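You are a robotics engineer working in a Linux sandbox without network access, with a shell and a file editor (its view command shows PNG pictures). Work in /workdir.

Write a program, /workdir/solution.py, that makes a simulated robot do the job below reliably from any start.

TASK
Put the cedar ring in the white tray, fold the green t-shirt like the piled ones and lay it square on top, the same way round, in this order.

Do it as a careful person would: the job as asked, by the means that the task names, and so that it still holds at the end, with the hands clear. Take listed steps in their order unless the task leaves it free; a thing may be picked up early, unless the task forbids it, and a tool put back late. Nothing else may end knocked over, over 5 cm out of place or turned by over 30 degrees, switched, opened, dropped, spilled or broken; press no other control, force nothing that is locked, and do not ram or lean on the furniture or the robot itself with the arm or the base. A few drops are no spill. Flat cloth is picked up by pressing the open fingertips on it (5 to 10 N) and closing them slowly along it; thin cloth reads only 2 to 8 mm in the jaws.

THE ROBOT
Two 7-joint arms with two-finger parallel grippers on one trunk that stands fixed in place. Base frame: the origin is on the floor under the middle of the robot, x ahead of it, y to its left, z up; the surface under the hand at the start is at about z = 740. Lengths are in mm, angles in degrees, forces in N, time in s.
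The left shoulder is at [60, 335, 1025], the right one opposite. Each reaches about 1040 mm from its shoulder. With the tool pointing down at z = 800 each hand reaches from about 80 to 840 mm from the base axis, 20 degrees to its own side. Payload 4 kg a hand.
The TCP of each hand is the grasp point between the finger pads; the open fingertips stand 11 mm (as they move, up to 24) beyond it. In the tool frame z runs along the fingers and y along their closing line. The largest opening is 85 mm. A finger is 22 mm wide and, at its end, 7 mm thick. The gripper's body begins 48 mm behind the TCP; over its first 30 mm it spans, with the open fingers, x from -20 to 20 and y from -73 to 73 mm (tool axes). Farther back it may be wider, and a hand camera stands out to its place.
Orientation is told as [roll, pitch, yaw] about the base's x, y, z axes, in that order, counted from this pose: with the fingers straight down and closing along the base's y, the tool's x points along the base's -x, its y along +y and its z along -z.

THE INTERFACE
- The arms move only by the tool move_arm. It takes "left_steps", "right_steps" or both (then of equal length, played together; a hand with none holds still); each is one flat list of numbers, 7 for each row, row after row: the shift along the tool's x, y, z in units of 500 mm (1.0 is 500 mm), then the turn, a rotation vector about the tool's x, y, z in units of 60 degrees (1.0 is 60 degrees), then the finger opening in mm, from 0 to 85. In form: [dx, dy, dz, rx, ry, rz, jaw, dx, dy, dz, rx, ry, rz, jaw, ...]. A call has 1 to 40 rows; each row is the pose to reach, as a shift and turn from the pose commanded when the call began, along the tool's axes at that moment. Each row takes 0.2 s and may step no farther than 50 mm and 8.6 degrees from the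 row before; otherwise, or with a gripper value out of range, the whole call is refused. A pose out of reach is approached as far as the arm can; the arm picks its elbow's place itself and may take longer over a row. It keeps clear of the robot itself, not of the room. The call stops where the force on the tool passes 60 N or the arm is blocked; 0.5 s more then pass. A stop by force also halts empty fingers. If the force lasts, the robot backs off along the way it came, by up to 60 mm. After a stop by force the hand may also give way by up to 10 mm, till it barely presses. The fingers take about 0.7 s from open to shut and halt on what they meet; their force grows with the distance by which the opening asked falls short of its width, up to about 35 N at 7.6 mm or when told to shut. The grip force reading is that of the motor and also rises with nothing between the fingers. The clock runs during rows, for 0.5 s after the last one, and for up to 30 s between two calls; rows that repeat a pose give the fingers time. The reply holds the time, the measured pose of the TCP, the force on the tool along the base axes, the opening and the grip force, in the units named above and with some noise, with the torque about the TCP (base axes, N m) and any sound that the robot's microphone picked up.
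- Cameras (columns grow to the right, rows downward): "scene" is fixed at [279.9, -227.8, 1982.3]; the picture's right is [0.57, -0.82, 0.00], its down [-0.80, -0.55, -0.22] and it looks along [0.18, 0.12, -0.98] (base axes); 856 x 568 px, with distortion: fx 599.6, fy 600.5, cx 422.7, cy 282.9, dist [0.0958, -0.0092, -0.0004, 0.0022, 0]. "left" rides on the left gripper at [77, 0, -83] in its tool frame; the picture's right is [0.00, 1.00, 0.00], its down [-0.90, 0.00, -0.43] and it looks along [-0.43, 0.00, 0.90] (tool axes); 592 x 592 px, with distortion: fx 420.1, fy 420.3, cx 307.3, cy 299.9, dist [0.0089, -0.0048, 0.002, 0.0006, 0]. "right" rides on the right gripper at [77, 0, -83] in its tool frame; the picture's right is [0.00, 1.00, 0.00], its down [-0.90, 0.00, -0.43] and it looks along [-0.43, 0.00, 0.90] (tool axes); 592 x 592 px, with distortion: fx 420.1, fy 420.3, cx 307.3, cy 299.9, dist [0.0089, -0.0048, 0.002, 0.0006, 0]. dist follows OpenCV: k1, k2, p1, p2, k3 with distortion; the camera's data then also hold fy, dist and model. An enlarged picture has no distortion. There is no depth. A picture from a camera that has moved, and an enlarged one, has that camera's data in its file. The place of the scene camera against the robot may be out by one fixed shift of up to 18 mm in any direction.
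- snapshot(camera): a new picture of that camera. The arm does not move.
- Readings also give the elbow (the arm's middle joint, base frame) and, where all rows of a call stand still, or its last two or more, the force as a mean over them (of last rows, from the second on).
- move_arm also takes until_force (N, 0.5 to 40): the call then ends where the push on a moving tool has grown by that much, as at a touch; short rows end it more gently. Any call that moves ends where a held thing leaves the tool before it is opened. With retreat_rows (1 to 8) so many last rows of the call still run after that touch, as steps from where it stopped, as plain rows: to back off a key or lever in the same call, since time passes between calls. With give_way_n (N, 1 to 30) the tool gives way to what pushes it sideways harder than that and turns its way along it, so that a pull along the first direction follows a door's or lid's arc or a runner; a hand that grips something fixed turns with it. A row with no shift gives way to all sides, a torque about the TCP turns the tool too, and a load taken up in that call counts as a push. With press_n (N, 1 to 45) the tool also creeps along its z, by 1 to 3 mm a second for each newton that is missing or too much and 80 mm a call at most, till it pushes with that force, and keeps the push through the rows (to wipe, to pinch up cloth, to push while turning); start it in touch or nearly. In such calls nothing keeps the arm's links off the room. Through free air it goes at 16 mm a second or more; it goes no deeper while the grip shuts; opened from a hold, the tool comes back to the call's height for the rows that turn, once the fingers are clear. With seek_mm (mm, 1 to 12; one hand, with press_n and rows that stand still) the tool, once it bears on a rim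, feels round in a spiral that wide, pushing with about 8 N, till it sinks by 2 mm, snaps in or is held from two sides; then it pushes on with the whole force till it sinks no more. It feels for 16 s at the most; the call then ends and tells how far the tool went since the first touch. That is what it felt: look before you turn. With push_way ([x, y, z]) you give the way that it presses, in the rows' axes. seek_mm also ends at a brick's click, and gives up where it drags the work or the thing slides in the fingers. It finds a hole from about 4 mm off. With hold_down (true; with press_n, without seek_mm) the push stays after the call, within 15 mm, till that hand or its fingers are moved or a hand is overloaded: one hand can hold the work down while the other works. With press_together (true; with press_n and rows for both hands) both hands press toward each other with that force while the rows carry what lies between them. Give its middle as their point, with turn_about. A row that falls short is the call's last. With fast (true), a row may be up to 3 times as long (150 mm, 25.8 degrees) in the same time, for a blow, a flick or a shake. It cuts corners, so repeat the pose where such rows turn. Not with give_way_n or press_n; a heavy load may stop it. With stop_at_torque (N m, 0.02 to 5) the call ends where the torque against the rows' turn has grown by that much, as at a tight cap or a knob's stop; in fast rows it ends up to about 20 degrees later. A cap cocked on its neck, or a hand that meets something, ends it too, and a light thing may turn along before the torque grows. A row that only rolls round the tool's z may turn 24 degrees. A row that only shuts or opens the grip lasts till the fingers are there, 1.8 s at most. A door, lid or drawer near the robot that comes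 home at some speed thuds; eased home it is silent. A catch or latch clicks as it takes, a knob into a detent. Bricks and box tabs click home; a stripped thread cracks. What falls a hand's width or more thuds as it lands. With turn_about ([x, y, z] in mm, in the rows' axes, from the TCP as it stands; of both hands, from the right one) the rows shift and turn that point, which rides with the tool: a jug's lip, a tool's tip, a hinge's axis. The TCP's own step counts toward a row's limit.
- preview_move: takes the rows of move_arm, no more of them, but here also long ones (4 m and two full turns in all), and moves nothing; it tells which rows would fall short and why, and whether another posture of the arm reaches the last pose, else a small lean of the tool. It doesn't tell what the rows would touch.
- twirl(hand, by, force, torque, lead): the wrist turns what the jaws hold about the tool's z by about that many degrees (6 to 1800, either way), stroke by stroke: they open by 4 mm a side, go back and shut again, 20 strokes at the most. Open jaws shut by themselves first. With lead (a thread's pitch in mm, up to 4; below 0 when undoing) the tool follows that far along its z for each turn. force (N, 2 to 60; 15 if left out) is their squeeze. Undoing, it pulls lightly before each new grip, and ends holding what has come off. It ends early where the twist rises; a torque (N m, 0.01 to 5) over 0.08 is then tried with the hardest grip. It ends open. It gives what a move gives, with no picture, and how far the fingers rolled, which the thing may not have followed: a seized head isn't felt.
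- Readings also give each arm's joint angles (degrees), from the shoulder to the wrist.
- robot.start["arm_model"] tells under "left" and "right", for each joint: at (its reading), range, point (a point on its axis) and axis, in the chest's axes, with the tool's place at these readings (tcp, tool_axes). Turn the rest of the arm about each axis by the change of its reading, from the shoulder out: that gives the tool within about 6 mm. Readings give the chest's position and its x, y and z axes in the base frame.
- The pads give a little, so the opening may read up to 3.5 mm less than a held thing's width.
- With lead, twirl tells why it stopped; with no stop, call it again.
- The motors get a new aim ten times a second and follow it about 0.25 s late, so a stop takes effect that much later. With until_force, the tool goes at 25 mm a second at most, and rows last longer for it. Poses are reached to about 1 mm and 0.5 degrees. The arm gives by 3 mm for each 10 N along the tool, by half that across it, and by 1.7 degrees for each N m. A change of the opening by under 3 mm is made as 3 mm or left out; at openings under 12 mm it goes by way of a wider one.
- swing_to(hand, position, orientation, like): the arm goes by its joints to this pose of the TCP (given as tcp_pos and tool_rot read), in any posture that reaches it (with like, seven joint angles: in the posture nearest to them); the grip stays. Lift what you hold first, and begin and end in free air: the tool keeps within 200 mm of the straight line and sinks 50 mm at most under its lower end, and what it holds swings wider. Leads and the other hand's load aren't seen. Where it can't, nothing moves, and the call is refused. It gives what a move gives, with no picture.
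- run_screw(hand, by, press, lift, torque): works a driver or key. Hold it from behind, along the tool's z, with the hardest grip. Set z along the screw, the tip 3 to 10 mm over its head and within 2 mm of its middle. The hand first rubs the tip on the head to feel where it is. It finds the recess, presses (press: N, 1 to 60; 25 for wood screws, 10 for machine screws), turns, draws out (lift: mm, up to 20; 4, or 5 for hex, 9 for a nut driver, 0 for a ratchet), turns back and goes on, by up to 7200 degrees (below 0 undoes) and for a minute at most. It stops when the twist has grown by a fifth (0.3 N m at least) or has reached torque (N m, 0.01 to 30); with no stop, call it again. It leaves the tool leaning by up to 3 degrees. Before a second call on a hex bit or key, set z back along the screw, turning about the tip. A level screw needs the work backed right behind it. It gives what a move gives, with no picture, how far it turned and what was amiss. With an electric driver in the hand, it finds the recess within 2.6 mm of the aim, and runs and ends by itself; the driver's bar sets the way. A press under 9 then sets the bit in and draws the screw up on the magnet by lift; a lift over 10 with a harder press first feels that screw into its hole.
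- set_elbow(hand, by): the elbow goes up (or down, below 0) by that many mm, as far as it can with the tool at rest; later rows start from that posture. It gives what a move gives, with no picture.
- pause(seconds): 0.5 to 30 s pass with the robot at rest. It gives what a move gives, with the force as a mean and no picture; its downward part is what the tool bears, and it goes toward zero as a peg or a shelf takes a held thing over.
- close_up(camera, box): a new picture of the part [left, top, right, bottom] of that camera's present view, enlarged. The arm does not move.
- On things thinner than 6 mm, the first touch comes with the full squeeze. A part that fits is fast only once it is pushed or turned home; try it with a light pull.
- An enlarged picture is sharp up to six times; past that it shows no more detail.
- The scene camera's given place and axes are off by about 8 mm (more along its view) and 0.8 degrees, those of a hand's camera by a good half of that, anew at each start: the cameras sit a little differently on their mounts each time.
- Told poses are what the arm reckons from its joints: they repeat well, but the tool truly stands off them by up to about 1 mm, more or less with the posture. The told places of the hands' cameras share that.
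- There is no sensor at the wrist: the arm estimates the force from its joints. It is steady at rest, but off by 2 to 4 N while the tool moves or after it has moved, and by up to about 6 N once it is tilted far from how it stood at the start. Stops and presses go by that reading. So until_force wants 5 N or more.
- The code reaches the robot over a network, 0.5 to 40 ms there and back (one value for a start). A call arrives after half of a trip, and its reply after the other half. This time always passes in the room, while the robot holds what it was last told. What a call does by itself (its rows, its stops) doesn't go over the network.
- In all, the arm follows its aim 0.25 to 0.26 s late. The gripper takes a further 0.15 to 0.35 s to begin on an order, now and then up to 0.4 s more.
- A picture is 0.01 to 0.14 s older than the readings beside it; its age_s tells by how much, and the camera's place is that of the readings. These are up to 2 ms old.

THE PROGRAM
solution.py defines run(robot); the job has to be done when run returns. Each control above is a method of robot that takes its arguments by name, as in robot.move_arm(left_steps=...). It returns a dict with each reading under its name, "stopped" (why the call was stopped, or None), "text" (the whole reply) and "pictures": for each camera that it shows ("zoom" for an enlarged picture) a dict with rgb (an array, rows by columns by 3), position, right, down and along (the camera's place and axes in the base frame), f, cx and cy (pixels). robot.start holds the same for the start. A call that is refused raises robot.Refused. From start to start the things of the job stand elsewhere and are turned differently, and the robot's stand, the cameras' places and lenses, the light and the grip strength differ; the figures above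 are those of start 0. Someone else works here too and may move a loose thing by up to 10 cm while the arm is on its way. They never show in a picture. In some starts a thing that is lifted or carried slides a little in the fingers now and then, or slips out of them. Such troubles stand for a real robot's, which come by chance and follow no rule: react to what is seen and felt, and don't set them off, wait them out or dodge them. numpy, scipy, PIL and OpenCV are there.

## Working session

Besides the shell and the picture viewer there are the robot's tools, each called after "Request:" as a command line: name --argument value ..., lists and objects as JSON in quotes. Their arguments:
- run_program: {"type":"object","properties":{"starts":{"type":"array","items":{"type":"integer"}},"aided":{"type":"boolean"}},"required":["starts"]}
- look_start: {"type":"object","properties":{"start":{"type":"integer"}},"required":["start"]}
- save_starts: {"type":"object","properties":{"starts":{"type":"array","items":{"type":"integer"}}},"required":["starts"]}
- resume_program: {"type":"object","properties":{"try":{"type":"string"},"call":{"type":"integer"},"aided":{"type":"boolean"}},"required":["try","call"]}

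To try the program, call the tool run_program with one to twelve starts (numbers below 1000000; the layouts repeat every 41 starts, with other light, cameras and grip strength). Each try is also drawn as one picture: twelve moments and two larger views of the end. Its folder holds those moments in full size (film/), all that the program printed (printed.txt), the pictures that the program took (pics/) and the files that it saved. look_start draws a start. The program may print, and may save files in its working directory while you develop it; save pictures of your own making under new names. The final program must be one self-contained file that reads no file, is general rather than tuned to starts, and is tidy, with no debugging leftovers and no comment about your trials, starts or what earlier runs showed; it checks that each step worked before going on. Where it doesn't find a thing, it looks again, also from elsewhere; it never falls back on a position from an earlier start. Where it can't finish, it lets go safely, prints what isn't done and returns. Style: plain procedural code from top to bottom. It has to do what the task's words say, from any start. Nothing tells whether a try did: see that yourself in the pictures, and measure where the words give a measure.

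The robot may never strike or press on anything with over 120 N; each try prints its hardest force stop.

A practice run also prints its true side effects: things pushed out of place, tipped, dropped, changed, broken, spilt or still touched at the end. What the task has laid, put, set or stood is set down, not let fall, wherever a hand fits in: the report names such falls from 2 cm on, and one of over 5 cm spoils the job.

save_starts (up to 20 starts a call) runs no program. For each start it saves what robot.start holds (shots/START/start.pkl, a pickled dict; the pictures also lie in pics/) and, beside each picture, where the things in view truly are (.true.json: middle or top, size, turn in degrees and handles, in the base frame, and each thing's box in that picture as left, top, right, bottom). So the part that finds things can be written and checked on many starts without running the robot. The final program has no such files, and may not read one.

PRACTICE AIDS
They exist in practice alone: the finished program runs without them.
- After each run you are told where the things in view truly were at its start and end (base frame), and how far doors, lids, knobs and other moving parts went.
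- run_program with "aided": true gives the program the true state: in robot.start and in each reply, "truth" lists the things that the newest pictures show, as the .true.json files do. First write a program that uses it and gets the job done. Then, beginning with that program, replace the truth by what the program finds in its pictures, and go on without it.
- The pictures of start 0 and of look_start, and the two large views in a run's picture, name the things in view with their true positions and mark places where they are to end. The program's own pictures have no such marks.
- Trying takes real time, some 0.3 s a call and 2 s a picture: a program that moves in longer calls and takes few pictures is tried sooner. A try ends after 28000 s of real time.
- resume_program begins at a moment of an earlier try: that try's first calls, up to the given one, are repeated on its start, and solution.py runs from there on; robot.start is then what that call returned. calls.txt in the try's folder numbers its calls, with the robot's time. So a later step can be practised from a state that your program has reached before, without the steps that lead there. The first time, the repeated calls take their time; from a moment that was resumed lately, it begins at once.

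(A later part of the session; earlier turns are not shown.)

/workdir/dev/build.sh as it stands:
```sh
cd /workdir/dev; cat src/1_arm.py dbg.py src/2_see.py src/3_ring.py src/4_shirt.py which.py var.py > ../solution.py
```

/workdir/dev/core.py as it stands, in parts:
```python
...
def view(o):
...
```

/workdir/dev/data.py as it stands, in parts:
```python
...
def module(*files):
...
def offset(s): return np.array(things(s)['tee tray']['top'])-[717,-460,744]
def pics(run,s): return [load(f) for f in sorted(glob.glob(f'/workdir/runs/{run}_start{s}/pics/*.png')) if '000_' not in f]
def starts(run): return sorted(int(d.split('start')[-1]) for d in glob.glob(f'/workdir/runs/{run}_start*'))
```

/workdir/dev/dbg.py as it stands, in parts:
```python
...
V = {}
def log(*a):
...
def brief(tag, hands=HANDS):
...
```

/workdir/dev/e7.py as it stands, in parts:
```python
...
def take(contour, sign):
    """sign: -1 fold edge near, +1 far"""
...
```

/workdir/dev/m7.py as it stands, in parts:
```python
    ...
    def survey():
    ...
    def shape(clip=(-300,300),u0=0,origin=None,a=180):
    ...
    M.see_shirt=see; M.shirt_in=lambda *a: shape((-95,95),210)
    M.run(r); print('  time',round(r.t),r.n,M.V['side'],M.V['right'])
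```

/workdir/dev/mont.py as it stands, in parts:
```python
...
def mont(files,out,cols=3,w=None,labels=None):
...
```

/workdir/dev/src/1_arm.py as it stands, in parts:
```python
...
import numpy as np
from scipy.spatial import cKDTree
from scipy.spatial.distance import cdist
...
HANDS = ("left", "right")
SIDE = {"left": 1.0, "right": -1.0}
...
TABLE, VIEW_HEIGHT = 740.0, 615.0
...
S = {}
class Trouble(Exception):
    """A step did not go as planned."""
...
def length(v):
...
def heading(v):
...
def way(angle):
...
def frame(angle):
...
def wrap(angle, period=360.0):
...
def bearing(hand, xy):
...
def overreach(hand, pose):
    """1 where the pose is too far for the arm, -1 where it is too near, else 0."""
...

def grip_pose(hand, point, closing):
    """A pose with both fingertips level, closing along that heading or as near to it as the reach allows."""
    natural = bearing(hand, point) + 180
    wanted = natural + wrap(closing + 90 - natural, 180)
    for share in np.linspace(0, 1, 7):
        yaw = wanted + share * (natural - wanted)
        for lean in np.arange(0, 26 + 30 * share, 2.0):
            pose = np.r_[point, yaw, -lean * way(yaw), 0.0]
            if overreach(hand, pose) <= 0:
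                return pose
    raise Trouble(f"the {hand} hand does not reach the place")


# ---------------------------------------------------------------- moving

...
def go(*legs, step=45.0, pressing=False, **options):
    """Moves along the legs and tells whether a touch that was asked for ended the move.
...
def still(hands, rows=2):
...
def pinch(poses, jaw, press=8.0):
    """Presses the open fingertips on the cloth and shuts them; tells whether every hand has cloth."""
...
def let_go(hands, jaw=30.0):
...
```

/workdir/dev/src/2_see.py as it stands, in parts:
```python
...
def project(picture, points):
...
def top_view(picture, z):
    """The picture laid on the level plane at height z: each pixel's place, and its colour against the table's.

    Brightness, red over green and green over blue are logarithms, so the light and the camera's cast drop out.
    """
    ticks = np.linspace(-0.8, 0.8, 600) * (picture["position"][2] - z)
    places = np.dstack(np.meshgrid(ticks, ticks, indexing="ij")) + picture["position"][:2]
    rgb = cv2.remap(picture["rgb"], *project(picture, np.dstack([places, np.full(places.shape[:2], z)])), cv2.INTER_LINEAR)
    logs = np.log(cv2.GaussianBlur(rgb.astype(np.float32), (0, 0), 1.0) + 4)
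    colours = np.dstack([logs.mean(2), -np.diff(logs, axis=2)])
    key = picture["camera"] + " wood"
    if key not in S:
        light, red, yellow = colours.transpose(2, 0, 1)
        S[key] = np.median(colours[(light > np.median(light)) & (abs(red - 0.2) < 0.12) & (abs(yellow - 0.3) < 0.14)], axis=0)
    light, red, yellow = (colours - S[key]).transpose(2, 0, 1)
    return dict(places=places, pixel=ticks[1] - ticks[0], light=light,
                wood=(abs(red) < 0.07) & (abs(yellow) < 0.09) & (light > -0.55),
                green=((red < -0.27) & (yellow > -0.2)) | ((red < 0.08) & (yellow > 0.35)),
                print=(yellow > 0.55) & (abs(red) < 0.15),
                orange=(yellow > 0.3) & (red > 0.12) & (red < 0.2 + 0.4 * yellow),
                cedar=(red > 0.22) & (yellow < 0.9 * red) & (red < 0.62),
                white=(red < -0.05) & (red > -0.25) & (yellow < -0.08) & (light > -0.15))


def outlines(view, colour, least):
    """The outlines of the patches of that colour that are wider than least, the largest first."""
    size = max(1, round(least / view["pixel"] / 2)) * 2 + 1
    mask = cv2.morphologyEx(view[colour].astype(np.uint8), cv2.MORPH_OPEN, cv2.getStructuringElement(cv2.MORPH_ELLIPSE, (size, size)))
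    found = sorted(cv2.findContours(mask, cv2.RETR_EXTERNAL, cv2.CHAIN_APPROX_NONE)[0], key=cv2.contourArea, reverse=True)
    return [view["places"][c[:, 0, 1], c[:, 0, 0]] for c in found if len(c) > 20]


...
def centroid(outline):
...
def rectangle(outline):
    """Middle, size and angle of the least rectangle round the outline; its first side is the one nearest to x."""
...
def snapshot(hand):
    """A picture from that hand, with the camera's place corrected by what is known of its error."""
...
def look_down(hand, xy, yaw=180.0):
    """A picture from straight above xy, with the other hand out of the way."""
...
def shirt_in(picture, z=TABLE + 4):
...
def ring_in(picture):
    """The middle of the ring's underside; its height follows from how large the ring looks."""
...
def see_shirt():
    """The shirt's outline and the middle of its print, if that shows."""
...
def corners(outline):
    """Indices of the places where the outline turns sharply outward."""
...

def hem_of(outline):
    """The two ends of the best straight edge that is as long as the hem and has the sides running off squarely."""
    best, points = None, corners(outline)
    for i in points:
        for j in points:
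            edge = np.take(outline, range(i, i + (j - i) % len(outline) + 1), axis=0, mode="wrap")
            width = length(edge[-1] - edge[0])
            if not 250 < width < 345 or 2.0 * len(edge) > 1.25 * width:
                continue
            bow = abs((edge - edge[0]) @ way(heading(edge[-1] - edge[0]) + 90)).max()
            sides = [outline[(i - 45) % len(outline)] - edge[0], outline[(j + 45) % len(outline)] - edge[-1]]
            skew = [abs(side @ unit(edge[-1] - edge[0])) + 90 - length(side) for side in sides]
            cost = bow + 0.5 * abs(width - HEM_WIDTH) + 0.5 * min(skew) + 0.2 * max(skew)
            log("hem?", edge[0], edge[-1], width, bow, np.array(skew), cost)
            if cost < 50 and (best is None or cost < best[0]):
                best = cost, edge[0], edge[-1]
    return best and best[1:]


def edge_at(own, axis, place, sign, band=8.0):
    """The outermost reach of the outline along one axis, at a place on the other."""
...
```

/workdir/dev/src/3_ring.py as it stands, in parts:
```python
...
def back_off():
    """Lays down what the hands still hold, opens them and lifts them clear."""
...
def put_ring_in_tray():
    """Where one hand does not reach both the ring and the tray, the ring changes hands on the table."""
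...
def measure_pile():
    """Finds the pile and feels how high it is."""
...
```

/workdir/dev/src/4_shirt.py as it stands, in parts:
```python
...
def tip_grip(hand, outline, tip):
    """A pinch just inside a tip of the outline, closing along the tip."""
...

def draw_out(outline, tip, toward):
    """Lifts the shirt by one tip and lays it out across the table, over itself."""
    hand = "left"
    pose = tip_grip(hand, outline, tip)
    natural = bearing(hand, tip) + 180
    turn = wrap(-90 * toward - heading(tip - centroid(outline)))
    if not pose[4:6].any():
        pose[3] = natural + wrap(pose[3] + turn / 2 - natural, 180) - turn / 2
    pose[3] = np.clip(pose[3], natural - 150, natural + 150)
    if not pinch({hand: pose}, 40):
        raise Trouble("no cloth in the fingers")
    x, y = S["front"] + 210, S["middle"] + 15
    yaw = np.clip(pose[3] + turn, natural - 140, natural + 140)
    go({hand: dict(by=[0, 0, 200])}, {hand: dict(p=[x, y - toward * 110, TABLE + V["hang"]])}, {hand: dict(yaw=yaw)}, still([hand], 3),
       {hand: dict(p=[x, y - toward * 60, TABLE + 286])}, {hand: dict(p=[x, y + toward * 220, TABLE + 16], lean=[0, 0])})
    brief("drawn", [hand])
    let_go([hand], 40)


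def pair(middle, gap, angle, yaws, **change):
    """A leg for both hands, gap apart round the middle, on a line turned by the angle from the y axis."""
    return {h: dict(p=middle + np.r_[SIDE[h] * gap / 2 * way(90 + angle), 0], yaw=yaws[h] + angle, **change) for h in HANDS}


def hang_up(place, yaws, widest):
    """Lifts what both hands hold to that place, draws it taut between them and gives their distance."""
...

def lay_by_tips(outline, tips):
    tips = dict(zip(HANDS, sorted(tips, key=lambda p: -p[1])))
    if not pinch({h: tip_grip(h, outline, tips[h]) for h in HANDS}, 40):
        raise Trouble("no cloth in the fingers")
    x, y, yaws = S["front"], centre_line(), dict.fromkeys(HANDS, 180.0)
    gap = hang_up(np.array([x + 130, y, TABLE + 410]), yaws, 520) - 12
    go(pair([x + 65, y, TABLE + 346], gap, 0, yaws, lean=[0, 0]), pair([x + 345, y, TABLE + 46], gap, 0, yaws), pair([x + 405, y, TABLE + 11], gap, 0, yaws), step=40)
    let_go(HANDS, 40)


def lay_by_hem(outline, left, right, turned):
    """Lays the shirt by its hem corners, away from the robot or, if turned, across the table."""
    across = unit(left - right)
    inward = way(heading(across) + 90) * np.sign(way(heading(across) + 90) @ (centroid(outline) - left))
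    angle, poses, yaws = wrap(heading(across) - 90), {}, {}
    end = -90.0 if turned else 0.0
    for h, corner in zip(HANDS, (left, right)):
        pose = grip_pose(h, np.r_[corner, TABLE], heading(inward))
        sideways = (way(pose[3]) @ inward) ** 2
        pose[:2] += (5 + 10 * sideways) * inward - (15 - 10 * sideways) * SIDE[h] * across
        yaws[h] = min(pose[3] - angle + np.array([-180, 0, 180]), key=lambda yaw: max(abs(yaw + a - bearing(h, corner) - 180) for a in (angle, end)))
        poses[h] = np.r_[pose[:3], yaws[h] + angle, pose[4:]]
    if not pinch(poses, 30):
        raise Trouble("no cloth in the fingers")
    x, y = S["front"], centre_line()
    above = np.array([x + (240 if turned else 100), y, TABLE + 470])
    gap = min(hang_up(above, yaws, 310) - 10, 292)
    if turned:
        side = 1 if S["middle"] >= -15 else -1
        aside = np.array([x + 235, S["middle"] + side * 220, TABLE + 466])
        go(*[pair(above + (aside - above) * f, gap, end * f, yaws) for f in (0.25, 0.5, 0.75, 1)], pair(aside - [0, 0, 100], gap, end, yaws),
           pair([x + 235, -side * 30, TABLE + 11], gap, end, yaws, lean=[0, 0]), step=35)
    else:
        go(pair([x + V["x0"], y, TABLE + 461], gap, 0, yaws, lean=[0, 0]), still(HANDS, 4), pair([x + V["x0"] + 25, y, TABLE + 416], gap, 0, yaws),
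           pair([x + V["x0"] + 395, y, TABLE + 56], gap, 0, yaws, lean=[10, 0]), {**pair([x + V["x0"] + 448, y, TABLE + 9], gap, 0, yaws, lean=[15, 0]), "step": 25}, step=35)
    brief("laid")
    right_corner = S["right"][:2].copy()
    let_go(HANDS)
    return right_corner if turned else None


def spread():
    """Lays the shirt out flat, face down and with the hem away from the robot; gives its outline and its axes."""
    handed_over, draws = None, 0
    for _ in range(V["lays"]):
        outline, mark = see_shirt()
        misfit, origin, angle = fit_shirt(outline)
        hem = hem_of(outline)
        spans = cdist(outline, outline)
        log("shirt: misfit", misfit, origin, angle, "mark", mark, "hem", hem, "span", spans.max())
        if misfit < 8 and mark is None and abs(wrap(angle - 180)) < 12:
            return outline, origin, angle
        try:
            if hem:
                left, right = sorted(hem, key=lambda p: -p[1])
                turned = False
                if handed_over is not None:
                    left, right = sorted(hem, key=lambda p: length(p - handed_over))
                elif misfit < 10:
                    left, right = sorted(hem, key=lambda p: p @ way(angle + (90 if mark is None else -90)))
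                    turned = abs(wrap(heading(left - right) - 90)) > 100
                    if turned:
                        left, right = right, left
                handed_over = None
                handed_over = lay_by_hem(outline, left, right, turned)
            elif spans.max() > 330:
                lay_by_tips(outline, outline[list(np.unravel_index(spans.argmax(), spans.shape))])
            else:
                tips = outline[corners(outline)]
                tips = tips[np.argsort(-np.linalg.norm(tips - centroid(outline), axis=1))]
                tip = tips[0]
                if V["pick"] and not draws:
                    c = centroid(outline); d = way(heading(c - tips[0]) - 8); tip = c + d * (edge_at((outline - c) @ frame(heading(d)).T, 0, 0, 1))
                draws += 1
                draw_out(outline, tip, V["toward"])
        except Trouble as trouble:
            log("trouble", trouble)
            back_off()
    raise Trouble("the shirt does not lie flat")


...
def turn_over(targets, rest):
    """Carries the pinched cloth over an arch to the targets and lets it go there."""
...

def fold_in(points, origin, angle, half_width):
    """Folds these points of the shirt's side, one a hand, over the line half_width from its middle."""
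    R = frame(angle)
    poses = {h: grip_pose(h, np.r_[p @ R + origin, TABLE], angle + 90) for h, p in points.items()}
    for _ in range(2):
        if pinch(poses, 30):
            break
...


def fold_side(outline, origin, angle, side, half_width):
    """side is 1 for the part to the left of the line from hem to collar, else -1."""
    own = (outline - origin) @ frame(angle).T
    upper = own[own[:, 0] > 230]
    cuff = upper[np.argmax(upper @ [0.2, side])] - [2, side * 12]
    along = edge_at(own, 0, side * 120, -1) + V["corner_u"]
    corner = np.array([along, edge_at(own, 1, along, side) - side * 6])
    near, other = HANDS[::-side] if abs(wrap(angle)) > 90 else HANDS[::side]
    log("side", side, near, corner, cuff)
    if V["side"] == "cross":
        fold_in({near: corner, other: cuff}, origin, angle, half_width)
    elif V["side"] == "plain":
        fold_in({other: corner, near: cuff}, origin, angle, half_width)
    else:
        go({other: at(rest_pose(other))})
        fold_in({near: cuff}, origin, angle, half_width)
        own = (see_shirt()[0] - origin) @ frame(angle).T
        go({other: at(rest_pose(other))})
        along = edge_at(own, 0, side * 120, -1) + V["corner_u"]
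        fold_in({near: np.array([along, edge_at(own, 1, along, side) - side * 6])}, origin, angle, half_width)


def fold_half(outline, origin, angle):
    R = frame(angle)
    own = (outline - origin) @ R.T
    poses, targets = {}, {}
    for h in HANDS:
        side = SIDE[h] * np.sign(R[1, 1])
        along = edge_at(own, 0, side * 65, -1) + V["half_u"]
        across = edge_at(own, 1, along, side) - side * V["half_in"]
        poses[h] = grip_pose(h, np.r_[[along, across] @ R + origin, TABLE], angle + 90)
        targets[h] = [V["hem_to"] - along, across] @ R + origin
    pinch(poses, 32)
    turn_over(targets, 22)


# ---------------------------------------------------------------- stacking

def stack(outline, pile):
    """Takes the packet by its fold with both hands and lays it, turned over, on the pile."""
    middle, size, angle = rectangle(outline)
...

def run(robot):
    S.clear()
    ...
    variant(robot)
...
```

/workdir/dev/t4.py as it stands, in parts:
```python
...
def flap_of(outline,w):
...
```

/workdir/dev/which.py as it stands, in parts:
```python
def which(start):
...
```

View /workdir/dev/t.png

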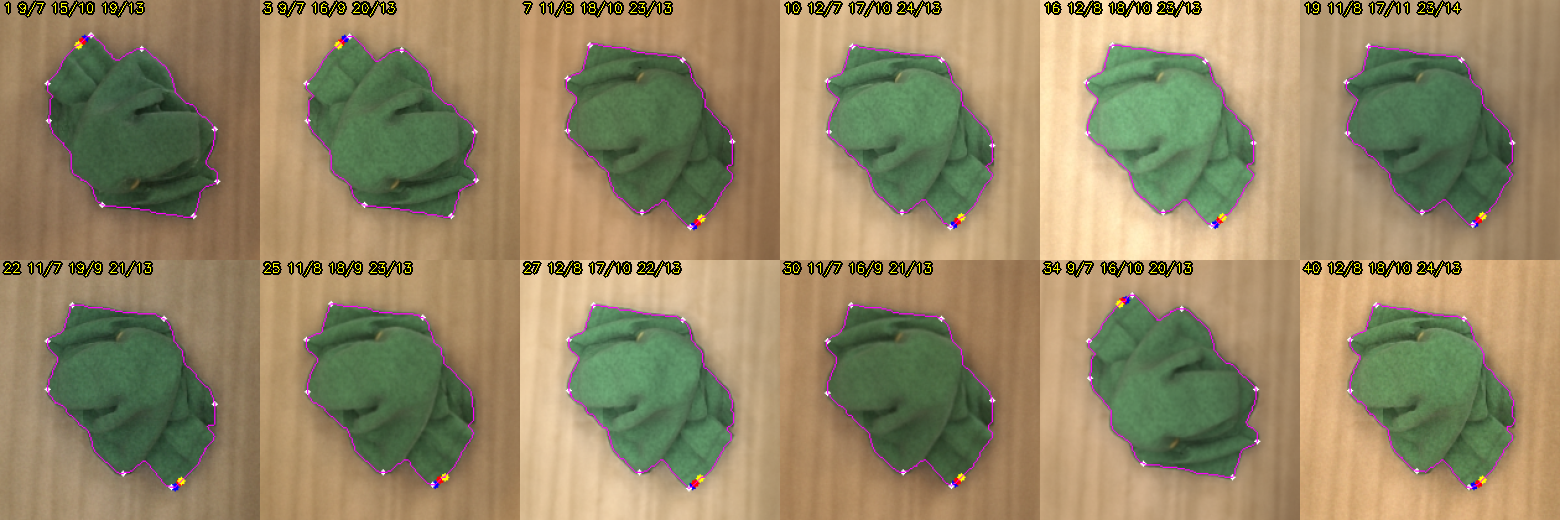

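```bash
cd /workdir/dev; cat > t7.py <<'E'
from data import *
from mont import mont
M=module('dev/src/1_arm.py','dev/src/2_see.py')
exec(open('t4.py').read().split('\n',3)[3].split('for s in')[0])
for s in (1,3,7,10):
    M.S.clear(); p=pics('011',s)[2]; p['camera']='left'; o=M.shirt_in(p)-offset(s)[:2]
    r,d=flap_of(o,62)
    for n in (20,30):
        score=np.array([np.take(d,range(i-n,i+n+1),mode='wrap').mean() for i in range(len(o))]); print(s,n,o[score.argmax()].round(),end=' ')
    print(o[M.corners(o)].round().tolist())
ims=[]
for s in (4,7):
    o=offset(s); M.S.clear(); M.S.update(front=335+o[0],back=833+o[0]); p=pics('012',s)[0]; p['camera']='left'; r=M.ring_in(p); print(r-o)
    im=p['rgb'][...,::-1].copy(); c=M.project(p,r); cv2.circle(im,(int(c[0]),int(c[1])),25,(255,0,0),1); ims.append(im)
mont(ims,'t.png',2,592,['4','7'])
E
python t7.py; grep -h -m1 "touch" ../runs/012_start{2,4,6,7,23,9}/log.txt
```

```text
1 20 [ 637. -105.] 1 30 [646. -98.] [[477.0, -6.0], [563.0, -100.0], [624.0, -117.0], [674.0, -60.0], [673.0, -16.0], [610.0, 82.0], [503.0, 95.0], [476.0, 54.0]]
3 20 [ 633. -106.] 3 30 [643. -97.] [[473.0, -4.0], [557.0, -100.0], [619.0, -116.0], [670.0, -60.0], [668.0, -17.0], [602.0, 82.0], [500.0, 95.0], [471.0, 52.0]]
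7 20 [495.  95.] 7 30 [486.  87.] [[516.0, -91.0], [625.0, -108.0], [652.0, -70.0], [653.0, -9.0], [565.0, 88.0], [509.0, 106.0], [459.0, 5.0]]
10 20 [504.  86.] 10 30 [495.  79.] [[469.0, 2.0], [528.0, -99.0], [635.0, -115.0], [664.0, -74.0], [663.0, -13.0], [575.0, 81.0], [518.0, 97.0]]
[ 437.7500773  -485.46261543  740.        ]
[ 430.30672111 -494.54754165  740.        ]
[112.1  147] touch |l [573, -97, 737, 25, 0, 0] F [-2.6, -2.8, 5.6] jaw 40.3 0.6
[136.7  157] touch |l [525, 54, 737, 27, 0, 0] F [-2.6, 1.6, 9.5] jaw 40.6 1.8
[105.6  124] touch |l [574, -141, 737, 21, 0, 0] F [-0.8, -1.4, 8.1] jaw 40.5 1.8
[103.7  132] touch |l [464, 238, 737, 202, 0, 0] F [-1.7, 2.6, 5.9] jaw 40.9 1.0
[157.2  215] touch |l [676, 2, 737, 26, 0, 0] F [-2.3, 0.4, 8.0] jaw 40.7 1.5
[102.7  121] touch |l [563, 141, 737, 205, 0, 0] F [-3.4, 0.2, 8.6] jaw 40.9 0.1
```

View /workdir/dev/t.png

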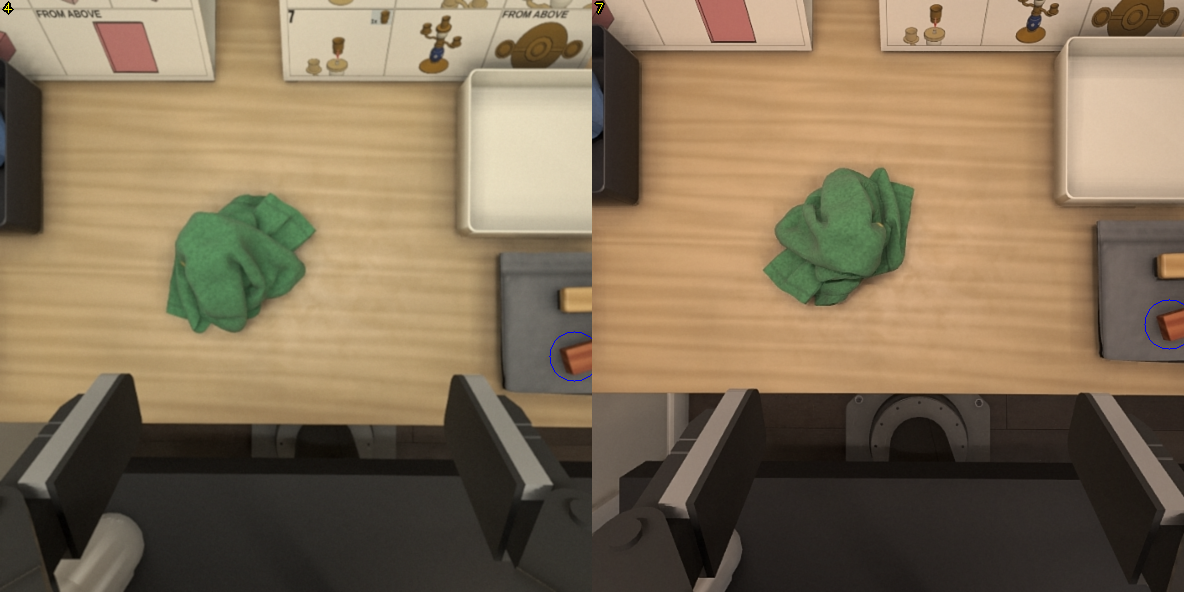

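```bash
cd /workdir/dev; python - <<'E'
p='src/2_see.py'; s=open(p).read()
s=s.replace('''    return dict(places=places, pixel=ticks[1] - ticks[0], light=light,
''','''    return dict(places=places, pixel=ticks[1] - ticks[0], light=light, rim=cv2.erode(rgb.max(2), np.ones((9, 9))) == 0,
''')
s=s.replace('''    """The outlines of the patches of that colour that are wider than least, the largest first."""''','''    """The outlines of the patches of that colour that are wider than least and wholly in view, the largest first."""''')
s=s.replace('''for c in found if len(c) > 20]''','''for c in found if len(c) > 20 and not view["rim"][c[:, 0, 1], c[:, 0, 0]].any()]''')
s=s.replace('''def hem_of(outline):''','''def loose_end(outline):
    """The part of the outline that stands out farthest from the bulk of the heap."""
    low = outline.min(0) - 10
    inside = cv2.fillPoly(np.zeros(np.int32(np.ptp(outline, axis=0))[::-1] + 20, np.uint8), [np.int32(outline - low)], 1)
    depth = cv2.distanceTransform(inside, cv2.DIST_L2, 5).T
    gaps = cKDTree(np.argwhere(depth > 0.8 * depth.max()) + low).query(outline)[0]
    return outline[uniform_filter1d(gaps, 35, mode="wrap").argmax()]


def hem_of(outline):''')
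open(p,'w').write(s)
p='src/1_arm.py'; s=open(p).read()
s=s.replace('from scipy.spatial import cKDTree','from scipy.ndimage import uniform_filter1d\nfrom scipy.spatial import cKDTree')
open(p,'w').write(s)
E
cat > t7.py <<'E'
from data import *
M=module('dev/src/1_arm.py','dev/src/2_see.py')
for run in ('011','012'):
  for s in starts(run):
    out=[]
    for k in (0,1,2):
        M.S.clear(); p=pics(run,s)[k]; p['camera']='left'; o=M.shirt_in(p)-offset(s)[:2]; out.append(M.loose_end(o).round().astype(int).tolist())
    print(s,out,end=' ')
  print()
E
python t7.py; python t5.py 012 | cut -c1-60
```

```text
1 [[636, -97], [630, -99], [633, -109]] 3 [[632, -101], [631, -100], [628, -110]] 7 [[504, 87], [502, 88], [499, 99]] 10 [[509, 99], [508, 97], [509, 91]] 16 [[504, 98], [508, 101], [510, 95]] 19 [[509, 93], [505, 89], [500, 94]] 22 [[508, 100], [505, 101], [507, 96]] 25 [[500, 101], [497, 99], [508, 101]] 27 [[511, 96], [509, 97], [505, 92]] 30 [[510, 96], [507, 94], [506, 95]] 34 [[632, -102], [627, -106], [627, -105]] 40 [[504, 91], [502, 91], [500, 97]] 
0 [[514, 94], [501, 94], [507, 94]] 2 [[632, -104], [629, -110], [631, -103]] 3 [[630, -101], [628, -110], [631, -101]] 4 [[628, -100], [632, -110], [630, -102]] 5 [[637, -100], [629, -110], [633, -103]] 6 [[625, -99], [633, -101], [623, -100]] 7 [[502, 88], [498, 100], [503, 89]] 8 [[503, 87], [498, 93], [504, 85]] 9 [[511, 98], [507, 98], [507, 99]] 13 [[634, -109], [623, -107], [632, -109]] 14 [[516, 90], [503, 90], [509, 91]] 23 [[639, -98], [634, -110], [633, -102]] 
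0 6 miss2 miss3 miss4 miss5 4 6 2 miss9 7 5 5
2 miss1 miss2 miss3 miss4 miss5 7 8 6 8 9 8 8 8
3 miss1 miss2 miss3 miss4 miss5 7 3 7 9 4 6 5
4 miss1 miss2 miss3 miss4 miss5 6 4 6 7 5 4 6 5 8 8
5 miss1 miss2 miss3 miss4 miss5 6 1 6 2 4 5 5
6 20 miss2 miss3 miss4 miss5 9 6 6 miss9 2 7 7
7 miss1 miss2 miss3 miss4 miss5 6 12 8 8 6 6 6
8 miss1 miss2 miss3 miss4 miss5 6 4 8 3 5 8 9
9 miss1 miss2 miss3 miss4 miss5 3 4 0 2 2 5 5
13 miss1 miss2 miss3 miss4 miss5 5 4 6 2 3 7 1 4 4 5
14 miss1 miss2 miss3 miss4 miss5 5 5 5 17 7 12 12
23 miss1 miss2 miss3 miss4 miss5 7 4 5 5 5 10 6 5 miss14 6 1
```

```bash
cd /workdir/dev; python - <<'E'
p='src/2_see.py'; s=open(p).read()
s=s.replace('''    rgb = cv2.remap(picture["rgb"], *project(picture, np.dstack([places, np.full(places.shape[:2], z)])), cv2.INTER_LINEAR)
''','''    pixels = project(picture, np.dstack([places, np.full(places.shape[:2], z)]))
    rgb = cv2.remap(picture["rgb"], *pixels, cv2.INTER_LINEAR)
    rim = (np.minimum(*pixels) < 5) | (np.maximum(*pixels) > len(picture["rgb"]) - 6)
''')
s=s.replace('rim=cv2.erode(rgb.max(2), np.ones((9, 9))) == 0,','rim=rim,')
open(p,'w').write(s)
p='src/4_shirt.py'; s=open(p).read()
a=s.index('def draw_out'); b=s.index('def pair(')
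s=s[:a]+'''def draw_out(outline, tip):
    """Lifts the shirt by one tip and lays it out to the right, over itself."""
    hand = "left"
    pose = tip_grip(hand, outline, tip)
    natural = bearing(hand, tip) + 180
    turn = wrap(90 - heading(tip - centroid(outline)))
    if not pose[4:6].any():
        pose[3] = natural + wrap(pose[3] + turn / 2 - natural, 180) - turn / 2
    pose[3] = np.clip(pose[3], natural - 150, natural + 150)
    if not pinch({hand: pose}, 40):
        raise Trouble("no cloth in the fingers")
    x, y = S["front"] + 210, S["middle"] + 15
    yaw = np.clip(pose[3] + turn, natural - 140, natural + 140)
    go({hand: dict(by=[0, 0, 200])}, {hand: dict(p=[x, y + 110, TABLE + 490])}, {hand: dict(yaw=yaw)}, still([hand], 3),
       {hand: dict(p=[x, y + 60, TABLE + 286])}, {hand: dict(p=[x, y - 220, TABLE + 16], lean=[0, 0])})
    brief("drawn", [hand])
    let_go([hand], 40)


'''+s[b:]
a=s.index('def lay_by_tips'); b=s.index('def lay_by_hem')
s=s[:a]+'''def widest_pair(outline, last):
    """The two tips that lie farthest apart, other than the pair that was let go last."""
    points = outline[(abs(outline[:, 1] - S["middle"]) < 245) | (outline[:, 0] < S["front"] + 220)]
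    spans = cdist(points, points)
    if last:
        spans[np.ix_(*[np.linalg.norm(points - p, axis=1) < 130 for p in last])] = 0
        spans = np.minimum(spans, spans.T)
    return points[list(np.unravel_index(spans.argmax(), spans.shape))] if spans.max() > 320 else None


def lay_by_tips(outline, tips):
    """Hangs the shirt between two tips and lays it away from the robot; gives the places where they were let go."""
    tips = dict(zip(HANDS, sorted(tips, key=lambda p: -p[1])))
    if not pinch({h: tip_grip(h, outline, tips[h]) for h in HANDS}, 40):
        raise Trouble("no cloth in the fingers")
    x, y, yaws = S["front"], S["middle"], dict.fromkeys(HANDS, 180.0)
    gap = hang_up(np.array([x + 130, y, TABLE + 410]), yaws, 470) - 12
    go(pair([x + 65, y, TABLE + 346], gap, 0, yaws, lean=[0, 0]), pair([x + 345, y, TABLE + 46], gap, 0, yaws), pair([x + 405, y, TABLE + 11], gap, 0, yaws), step=40)
    places = [S[h][:2].copy() for h in HANDS]
    let_go(HANDS, 40)
    return places


'''+s[b:]
s=s.replace('''        pose[:2] += (5 + 10 * sideways) * inward - (15 - 10 * sideways) * SIDE[h] * across''','''        pose[:2] += (V["hem_in"] + 10 * sideways) * inward - (V["inset"] - (V["inset"] - 5) * sideways) * SIDE[h] * across''')
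s=s.replace('gap = min(hang_up(above, yaws, 310) - 10, 292)','gap = min(hang_up(above, yaws, 340 - 2 * V["inset"]) - 10, 322 - 2 * V["inset"])')
s=s.replace('''        go(pair([x + V["x0"], y, TABLE + 461], gap, 0, yaws, lean=[0, 0]), still(HANDS, 4), pair([x + V["x0"] + 25, y, TABLE + 416], gap, 0, yaws),
           pair([x + V["x0"] + 395, y, TABLE + 56], gap, 0, yaws, lean=[10, 0]), {**pair([x + V["x0"] + 448, y, TABLE + 9], gap, 0, yaws, lean=[15, 0]), "step": 25}, step=35)''','''        go(pair([x + 5, y, TABLE + 461], gap, 0, yaws, lean=[0, 0]), still(HANDS, 4), pair([x + 25, y, TABLE + 416], gap, 0, yaws),
           pair([x + 380, y, TABLE + 56], gap, 0, yaws, lean=[10, 0]), {**pair([x + 432, y, TABLE + 9], gap, 0, yaws, lean=[15, 0]), "step": 25}, step=35)''')
s=s.replace('''    handed_over, draws = None, 0
    for _ in range(V["lays"]):''','''    handed_over, last = None, None
    for _ in range(V["lays"]):''')
s=s.replace('''        spans = cdist(outline, outline)
        log("shirt: misfit", misfit, origin, angle, "mark", mark, "hem", hem, "span", spans.max())''','''        tips, last = widest_pair(outline, last), None
        log("shirt: misfit", misfit, origin, angle, "mark", mark, "hem", hem, "tips", tips)''')
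a=s.index('            elif spans.max() > 330:'); b=s.index('        except Trouble as trouble:\n            log("trouble", trouble)\n            back_off()\n    raise Trouble("the shirt does')
s=s[:a]+'''            elif tips is not None:
                last = lay_by_tips(outline, tips)
            else:
                draw_out(outline, loose_end(outline))
'''+s[b:]
a=s.index('def fold_in'); b=s.index('def run(robot)')
s=s[:a]+'''def fold_side(outline, origin, angle, side, half_width):
    """Folds the side to the left (1) or right (-1) of the line from hem to collar, by its hem corner and its cuff."""
    R = frame(angle)
    own = (outline - origin) @ R.T
    upper = own[own[:, 0] > 230]
    cuff = upper[np.argmax(upper @ [0.2, side])] - [2, side * V["cuff_in"]]
    along = edge_at(own, 0, side * 120, -1) + 20
    corner = np.array([along, edge_at(own, 1, along, side) - side * 6])
    points = dict(zip(HANDS[::-side], (corner, cuff)))
    log("side", side, corner, cuff)
    poses = {h: grip_pose(h, np.r_[p @ R + origin, TABLE], angle + 90) for h, p in points.items()}
    for _ in range(2):
        if pinch(poses, 30):
            break
        let_go(list(poses))
    turn_over({h: np.array([u, side * (2 * half_width + 6) - v]) @ R + origin for h, (u, v) in points.items()}, 14)


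def fold_half(outline, origin, angle, size):
    R = frame(angle)
    own = (outline - origin) @ R.T
    poses, targets = {}, {}
    for h in HANDS:
        side = -SIDE[h]
        along = edge_at(own, 0, side * 65, -1)
        across = edge_at(own, 1, along + 20, side)
        along, across = along + V["half"][0], across - side * V["half"][1]
        poses[h] = grip_pose(h, np.r_[[along, across] @ R + origin, TABLE], angle - side * V["half"][2])
        targets[h] = [2 * (own[:, 0].max() - size) - 22 - along, across] @ R + origin
    pinch(poses, V["half"][3])
    turn_over(targets, 22)


# ---------------------------------------------------------------- stacking

def stack(outline, pile, end):
    """Takes the packet by its far (1) or near (-1) end with both hands and lays it, turned over, on the pile."""
    middle, size, angle = rectangle(outline)
    R = frame(angle)
    own = (outline - middle) @ R.T
    poses, leans = {}, {"left": 18.0, "right": 45.0}
    for h in HANDS:
        across = edge_at(own, 1, end * (size[0] / 2 - 45), SIDE[h]) - SIDE[h] * V["fold_side"]
        point = [edge_at(own, 0, across, end) - end * V["fold_in"], across] @ R + middle
        poses[h] = np.r_[point, TABLE, 270 + angle, leans[h] * R[1], 0]
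    log("packet", middle, size, angle)
    pinch(poses, V["fold_jaw"], press=12)
    start, gap = (S["left"] + S["right"])[:3] / 2, length((S["left"] - S["right"])[:2])
    top, P = S["pile top"], frame(pile["angle"])

    def leg(xy, z, turn):
        both = pair(np.r_[xy, z], gap, turn, dict.fromkeys(HANDS, 270.0))
        return {h: dict(both[h], lean=leans[h] * way(turn + 90)) for h in HANDS}

    def over_pile(along, up):
        return leg(pile["middle"] + (along + 4) * P[0], top + up, pile["angle"])

    go(leg(start[:2] - 30 * end * R[0], TABLE + 90, angle), leg(start[:2] - 150 * end * R[0], TABLE + 260, angle), leg(start[:2] - 150 * end * R[0], TABLE + 320, angle),
       over_pile(99 * end, 265), still(HANDS, 3), step=30)
    brief("hung")
    S["robot"].snapshot(camera="left")
    if end > 0:
        go(over_pile(110, 223), over_pile(-35, 63), over_pile(-88, 20), step=20)
    else:
        go(over_pile(-110, 200), over_pile(25, 63), over_pile(75, 22), step=20)
    brief("placed")
    let_go(HANDS, 34)


def job():
    survey()
    put_ring_in_tray()
    S["ring done"] = True
    pile = measure_pile()
    outline, origin, angle = spread()
    for side in (1, -1):
        fold_side(outline, origin, angle, side, V["half_width"])
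        outline = see_shirt()[0]
    fold_half(outline, origin, angle, 222)
    stack(see_shirt()[0], pile, V["end"])
    outline = shirt_in(look_down("left", pile["middle"]), S["pile top"] + 12)
    middle, size, angle = rectangle(outline)
    log("result", middle - pile["middle"], size, angle - pile["angle"])


'''+s[b:]
open(p,'w').write(s)
E
cat > var.py <<'E'


def variant(robot):
    s = which(robot.start)
    order = [13, 2, 3, 4, 5, 6, 0, 7, 8, 23, 14, 9]
    k = order.index(s) if s in order else s
    V.update(lays=7, hem_in=5, inset=(15, 9)[k // 2 % 2], cuff_in=(12, 4)[k // 3 % 2], half_width=92,
             half=((10, 10, 45, 34), (5, 14, 0, 30), (14, 14, 45, 40))[k % 3], end=(1, -1)[k % 2])
    V.update(dict(fold_side=22, fold_in=8, fold_jaw=44) if V["end"] > 0 else dict(fold_side=20, fold_in=(16, 24)[k // 2 % 2], fold_jaw=(54, 66)[k // 2 % 2]))
    log(s, V)
E
sed -i "/M.V\['side'\]=='seq'/d; s/,M.V\['side'\],M.V\['right'\])/,M.V['end'])/" m7.py
sh build.sh; python m7.py 13 2 3 4 5 6 0 7 8 23 14 9 2>&1 | cut -c1-170
```

```text
13 [0. 0. 0.]
   turn_over<fold_half clear (92, 23, [396, 85, 762, 135, 0, 0], [396, -85, 762, -135, 0, 0])
   let_go<turn_over clear (92, 0, [396, 85, 762, 135, 0, 0], [396, -85, 762, -135, 0, 0])
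  time 261 95 1
2 [-50.   0.   0.]
   pinch<fold_half clear (97, 15, [740, 81, 764, 90, 0, -10], [740, -81, 764, -90, 0, 10])
   pinch<fold_half clear (97, 0, [740, 81, 749, 90, 0, -10], [740, -81, 749, -90, 0, 10])
   pinch<fold_half clear (97, 0, [740, 81, 736, 90, 0, -10], [740, -81, 736, -90, 0, 10])
   turn_over<fold_half clear (52, 24, [341, 81, 762, 90, 0, 0], [341, -81, 762, -90, 0, 0])
   let_go<turn_over clear (52, 0, [341, 81, 762, 90, 0, 0], [341, -81, 762, -90, 0, 0])
   look_down<see clear (71, 0, [347, 73, 920, 97, 2, 0], [346, -106, 906, -98, 0, 0])
  time 260 95 -1
3 [-100.  100.    0.]
   pinch<fold_half clear (84, 10, [681, 114, 867, 135, 0, 0], [681, -48, 867, -135, 0, 0])
   pinch<fold_half clear (84, 0, [681, 114, 747, 135, 0, 0], [681, -48, 747, -135, 0, 0])
   pinch<fold_half clear (84, 0, [681, 114, 734, 135, 0, 0], [681, -48, 734, -135, 0, 0])
   turn_over<fold_half clear (84, 0, [676, 114, 762, 135, 0, 0], [676, -48, 762, -135, 0, 0])
   let_go<turn_over clear (84, 0, [300, 114, 762, 135, 0, 0], [300, -48, 762, -135, 0, 0])
  time 259 95 1
4 [-100.  150.    0.]
   pinch<fold_half clear (92, 14, [685, 168, 763, 135, 0, 0], [685, -2, 763, -135, 0, 0])
   pinch<fold_half clear (92, 0, [685, 168, 748, 135, 0, 0], [685, -2, 748, -135, 0, 0])
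   pinch<fold_half clear (92, 0, [685, 168, 735, 135, 0, 0], [685, -2, 735, -135, 0, 0])
   turn_over<fold_half clear (92, 0, [680, 168, 762, 135, 0, 0], [680, -2, 762, -135, 0, 0])
   let_go<turn_over clear (92, 0, [296, 168, 762, 135, 0, 0], [296, -2, 762, -135, 0, 0])
  time 261 95 -1
5 [  0. 100.   0.]
   turn_over<fold_half clear (54, 24, [391, 114, 762, 102, 0, 0], [391, -48, 762, -101, 0, 0])
   let_go<turn_over clear (54, 0, [391, 114, 762, 102, 0, 0], [391, -48, 762, -101, 0, 0])
   look_down<see clear (87, 0, [397, 111, 922, 109, 2, 0], [392, -78, 907, -109, 0, 0])
  time 262 95 1
6 [-50. -50.   0.]
   pinch<fold_half clear (91, 14, [731, 59, 762, 135, 3, -3], [731, -103, 762, -135, 1, 0])
   pinch<fold_half clear (91, 0, [731, 59, 747, 135, 3, -3], [731, -103, 747, -135, 1, 0])
   pinch<fold_half clear (91, 0, [731, 59, 734, 135, 3, -3], [731, -103, 734, -135, 0, 0])
   turn_over<fold_half clear (84, 23, [350, 59, 762, 135, 0, 0], [350, -103, 762, -135, 0, 0])
   let_go<turn_over clear (84, 0, [350, 59, 762, 135, 0, 0], [350, -103, 762, -135, 0, 0])
   look_down<see clear (110, 0, [357, 45, 929, 140, 3, 0], [355, -134, 910, -140, 0, 0])
  time 259 95 -1
0 [  0. -50.   0.]
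   turn_over<fold_half clear (92, 23, [396, 63, 762, 135, 0, 0], [396, -107, 762, -135, 0, 0])
   let_go<turn_over clear (92, 0, [396, 63, 762, 135, 0, 0], [396, -107, 762, -135, 0, 0])
  time 255 94 1
7 [-50. 150.   0.]
   pinch<fold_half clear (108, 15, [740, 164, 763, 90, 0, 0], [740, 2, 765, -90, 0, 24])
   pinch<fold_half clear (108, 0, [740, 164, 748, 90, 0, 0], [740, 2, 750, -90, 0, 24])
   pinch<fold_half clear (108, 0, [740, 164, 735, 90, 0, 0], [740, 2, 737, -90, 0, 24])
   turn_over<fold_half clear (52, 24, [341, 164, 762, 90, 0, 0], [341, 2, 762, -90, 0, 0])
   let_go<turn_over clear (52, 0, [341, 164, 762, 90, 0, 0], [341, 2, 762, -90, 0, 0])
   look_down<see clear (84, 0, [347, 162, 920, 97, 2, 0], [346, -30, 906, -98, 0, 0])
  time 256 94 -1
8 [ 50. 150.   0.]
   turn_over<fold_half clear (87, 23, [450, 164, 762, 135, 0, 0], [450, 2, 762, -139, 0, 0])
   let_go<turn_over clear (87, 0, [450, 164, 762, 135, 0, 0], [450, 2, 762, -139, 0, 0])
  time 261 94 1
23 [ 50. 100.   0.]
   turn_over<fold_half clear (92, 23, [446, 118, 762, 135, 0, 0], [446, -52, 762, -135, 0, 0])
   let_go<turn_over clear (92, 0, [446, 118, 762, 135, 0, 0], [446, -52, 762, -135, 0, 0])
  time 264 95 -1
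14 [50.  0.  0.]
   turn_over<fold_half clear (62, 24, [441, 81, 762, 114, 0, 0], [441, -81, 762, -114, 0, 0])
   let_go<turn_over clear (62, 0, [441, 81, 762, 114, 0, 0], [441, -81, 762, -114, 0, 0])
   look_down<see clear (93, 0, [449, 70, 929, 121, 3, 0], [436, -114, 910, -121, 0, 0])
  time 257 94 1
9 [50. 50.  0.]
   turn_over<fold_half clear (84, 23, [450, 81, 762, 135, 0, 0], [450, -81, 762, -135, 0, 0])
   let_go<turn_over clear (84, 0, [450, 81, 762, 135, 0, 0], [450, -81, 762, -135, 0, 0])
  time 256 94 -1
```

```bash
cd /workdir/dev; python - <<'E'
p='src/1_arm.py'; s=open(p).read()
a=s.index('def grip_pose'); b=s.index('# ---------------------------------------------------------------- moving')
s=s[:a]+'''def grip_pose(hand, point, closing, camera_out=0.0):
    """A pose with both fingertips level, closing along that heading or as near to it as the reach allows.

    The camera stands away from the shoulder, or about camera_out degrees further round to the hand's own side.
    """
    out = bearing(hand, point)
    liked = out + 180 + SIDE[hand] * camera_out
    wanted = liked + wrap(closing + 90 - liked, 180)
    for share in np.linspace(0, 1, 7):
        yaw = wanted + share * wrap(out - wanted, 180)
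        for lean in np.arange(0, 26 + 30 * share, 2.0):
            pose = np.r_[point, yaw, lean * way(out + wrap(yaw - out, 180)), 0.0]
            if overreach(hand, pose) <= 0:
                return pose
    raise Trouble(f"the {hand} hand does not reach the place")


'''+s[b:]
open(p,'w').write(s)
p='src/4_shirt.py'; s=open(p).read()
s=s.replace('angle - side * V["half"][2])','angle - side * V["half"][2], 100)')
open(p,'w').write(s)
E
sh build.sh; python m7.py 13 2 3 4 5 6 0 7 8 23 14 9 2>&1 | cut -c1-170
```

```text
13 [0. 0. 0.]
   turn_over<fold_half left q7 (172, 23, [396, 85, 762, -45, 0, 0], [396, -85, 762, 45, 0, 0])
   turn_over<fold_half right q7 (-172, 23, [396, 85, 762, -45, 0, 0], [396, -85, 762, 45, 0, 0])
   let_go<turn_over left q7 (172, 0, [396, 85, 762, -45, 0, 0], [396, -85, 762, 45, 0, 0])
   let_go<turn_over right q7 (-172, 0, [396, 85, 762, -45, 0, 0], [396, -85, 762, 45, 0, 0])
   look_down<see left q7 (165, 0, [399, 79, 911, -53, 1, 0], [396, -101, 901, 52, 0, 0])
   look_down<see right q7 (-162, 0, [399, 79, 911, -53, 1, 0], [396, -101, 901, 52, 0, 0])
  time 264 95 1
2 [-50.   0.   0.]
  time 260 95 -1
3 [-100.  100.    0.]
   turn_over<fold_half right q7 (-179, 18, [357, 114, 856, -45, 0, 0], [357, -48, 856, 45, 0, 0])
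   turn_over<fold_half left q7 (178, 23, [300, 114, 762, -45, 0, 0], [300, -48, 762, 45, 0, 0])
   let_go<turn_over left q7 (178, 0, [300, 114, 762, -45, 0, 0], [300, -48, 762, 45, 0, 0])
   let_go<turn_over right q7 (175, 0, [300, 114, 762, -45, 0, 0], [300, -48, 762, 45, 0, 0])
   look_down<see left q7 (171, 0, [303, 112, 911, -53, 1, 0], [305, -66, 901, 52, 0, 0])
   look_down<see right q7 (-175, 0, [303, 112, 911, -53, 1, 0], [305, -66, 901, 52, 0, 0])
  time 262 95 1
4 [-100.  150.    0.]
   pinch<fold_half right q7 (-163, 18, [685, 168, 868, -45, 0, 0], [685, -2, 868, 45, 4, 2])
   pinch<fold_half right q7 (-163, 0, [685, 168, 748, -45, 0, 0], [685, -2, 748, 45, 0, 0])
   pinch<fold_half right q7 (-163, 0, [685, 168, 735, -45, 0, 0], [685, -2, 735, 45, 0, 0])
   turn_over<fold_half right q7 (-180, 16, [394, 168, 880, -45, 0, 0], [394, -2, 880, 45, 0, 0])
   turn_over<fold_half left q7 (170, 22, [301, 168, 783, -45, 0, 0], [300, -2, 783, 45, 0, 0])
   let_go<turn_over left q7 (170, 0, [296, 168, 762, -45, 0, 0], [296, -2, 762, 45, 0, 0])
   let_go<turn_over right q7 (170, 0, [296, 168, 762, -45, 0, 0], [296, -2, 762, 45, 0, 0])
   look_down<see left q7 (164, 0, [299, 166, 911, -53, 1, 0], [301, -23, 901, 52, 0, 0])
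   look_down<see right q7 (-180, 0, [299, 166, 911, -53, 1, 0], [301, -23, 901, 52, 0, 0])
  time 264 95 -1
5 [  0. 100.   0.]
  time 263 95 1
6 [-50. -50.   0.]
   turn_over<fold_half left q7 (179, 23, [350, 59, 762, -45, 0, 0], [350, -103, 762, 45, 0, 0])
   turn_over<fold_half right q7 (-174, 23, [350, 59, 762, -45, 0, 0], [350, -103, 762, 45, 0, 0])
   let_go<turn_over left q7 (179, 0, [350, 59, 762, -45, 0, 0], [350, -103, 762, 45, 0, 0])
   let_go<turn_over right q7 (-174, 0, [350, 59, 762, -45, 0, 0], [350, -103, 762, 45, 0, 0])
   look_down<see left q7 (172, 0, [353, 52, 911, -53, 1, 0], [352, -118, 901, 52, 0, 0])
   look_down<see right q7 (-164, 0, [353, 52, 911, -53, 1, 0], [352, -118, 901, 52, 0, 0])
  time 262 95 -1
0 [  0. -50.   0.]
   turn_over<fold_half left q7 (174, 22, [401, 63, 783, -45, 0, 0], [400, -107, 783, 45, 0, 0])
   turn_over<fold_half right q7 (-169, 22, [401, 63, 783, -45, 0, 0], [400, -107, 783, 45, 0, 0])
   let_go<turn_over left q7 (174, 0, [396, 63, 762, -45, 0, 0], [396, -107, 762, 45, 0, 0])
   let_go<turn_over right q7 (-169, 0, [396, 63, 762, -45, 0, 0], [396, -107, 762, 45, 0, 0])
   look_down<see left q7 (168, 0, [399, 56, 911, -53, 1, 0], [396, -122, 901, 52, 0, 0])
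  time 258 94 1
7 [-50. 150.   0.]
  time 256 94 -1
8 [ 50. 150.   0.]
   pinch<fold_half right q7 (-161, 18, [831, 164, 868, -45, 15, -13], [831, 2, 869, 41, 21, 18])
   pinch<fold_half right q7 (-161, 0, [831, 164, 748, -45, 13, -13], [831, 2, 749, 41, 19, 17])
   pinch<fold_half right q7 (-161, 0, [831, 164, 735, -45, 13, -13], [831, 2, 736, 41, 19, 17])
   turn_over<fold_half right q7 (-179, 21, [459, 164, 804, -45, 1, -1], [459, 2, 804, 41, 2, 2])
   let_go<turn_over right q7 (-179, 0, [450, 164, 762, -45, 0, 0], [450, 2, 762, 41, 0, 0])
   look_down<see right q7 (-170, 0, [453, 162, 911, -53, 1, 0], [447, -19, 901, 49, 0, 0])
  time 264 94 1
23 [ 50. 100.   0.]
   turn_over<fold_half right q7 (-171, 22, [451, 118, 783, -45, 1, -1], [450, -52, 783, 45, 1, 1])
   turn_over<fold_half left q7 (164, 22, [451, 118, 783, -45, 1, -1], [450, -52, 783, 45, 1, 1])
   let_go<turn_over left q7 (164, 0, [446, 118, 762, -45, 0, 0], [446, -52, 762, 45, 0, 0])
   let_go<turn_over right q7 (-171, 0, [446, 118, 762, -45, 0, 0], [446, -52, 762, 45, 0, 0])
   look_down<see right q7 (-162, 0, [449, 116, 911, -53, 1, 0], [443, -70, 901, 52, 0, 0])
  time 267 95 -1
14 [50.  0.  0.]
  time 259 94 1
9 [50. 50.  0.]
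   turn_over<fold_half left q7 (168, 22, [454, 81, 783, -45, 1, -1], [454, -81, 783, 45, 1, 1])
   turn_over<fold_half right q7 (-168, 22, [454, 81, 783, -45, 1, -1], [454, -81, 783, 45, 1, 1])
   let_go<turn_over left q7 (168, 0, [450, 81, 762, -45, 0, 0], [450, -81, 762, 45, 0, 0])
   let_go<turn_over right q7 (-168, 0, [450, 81, 762, -45, 0, 0], [450, -81, 762, 45, 0, 0])
   look_down<see left q7 (161, 0, [453, 78, 911, -53, 1, 0], [447, -98, 901, 52, 0, 0])
  time 259 94 -1
```

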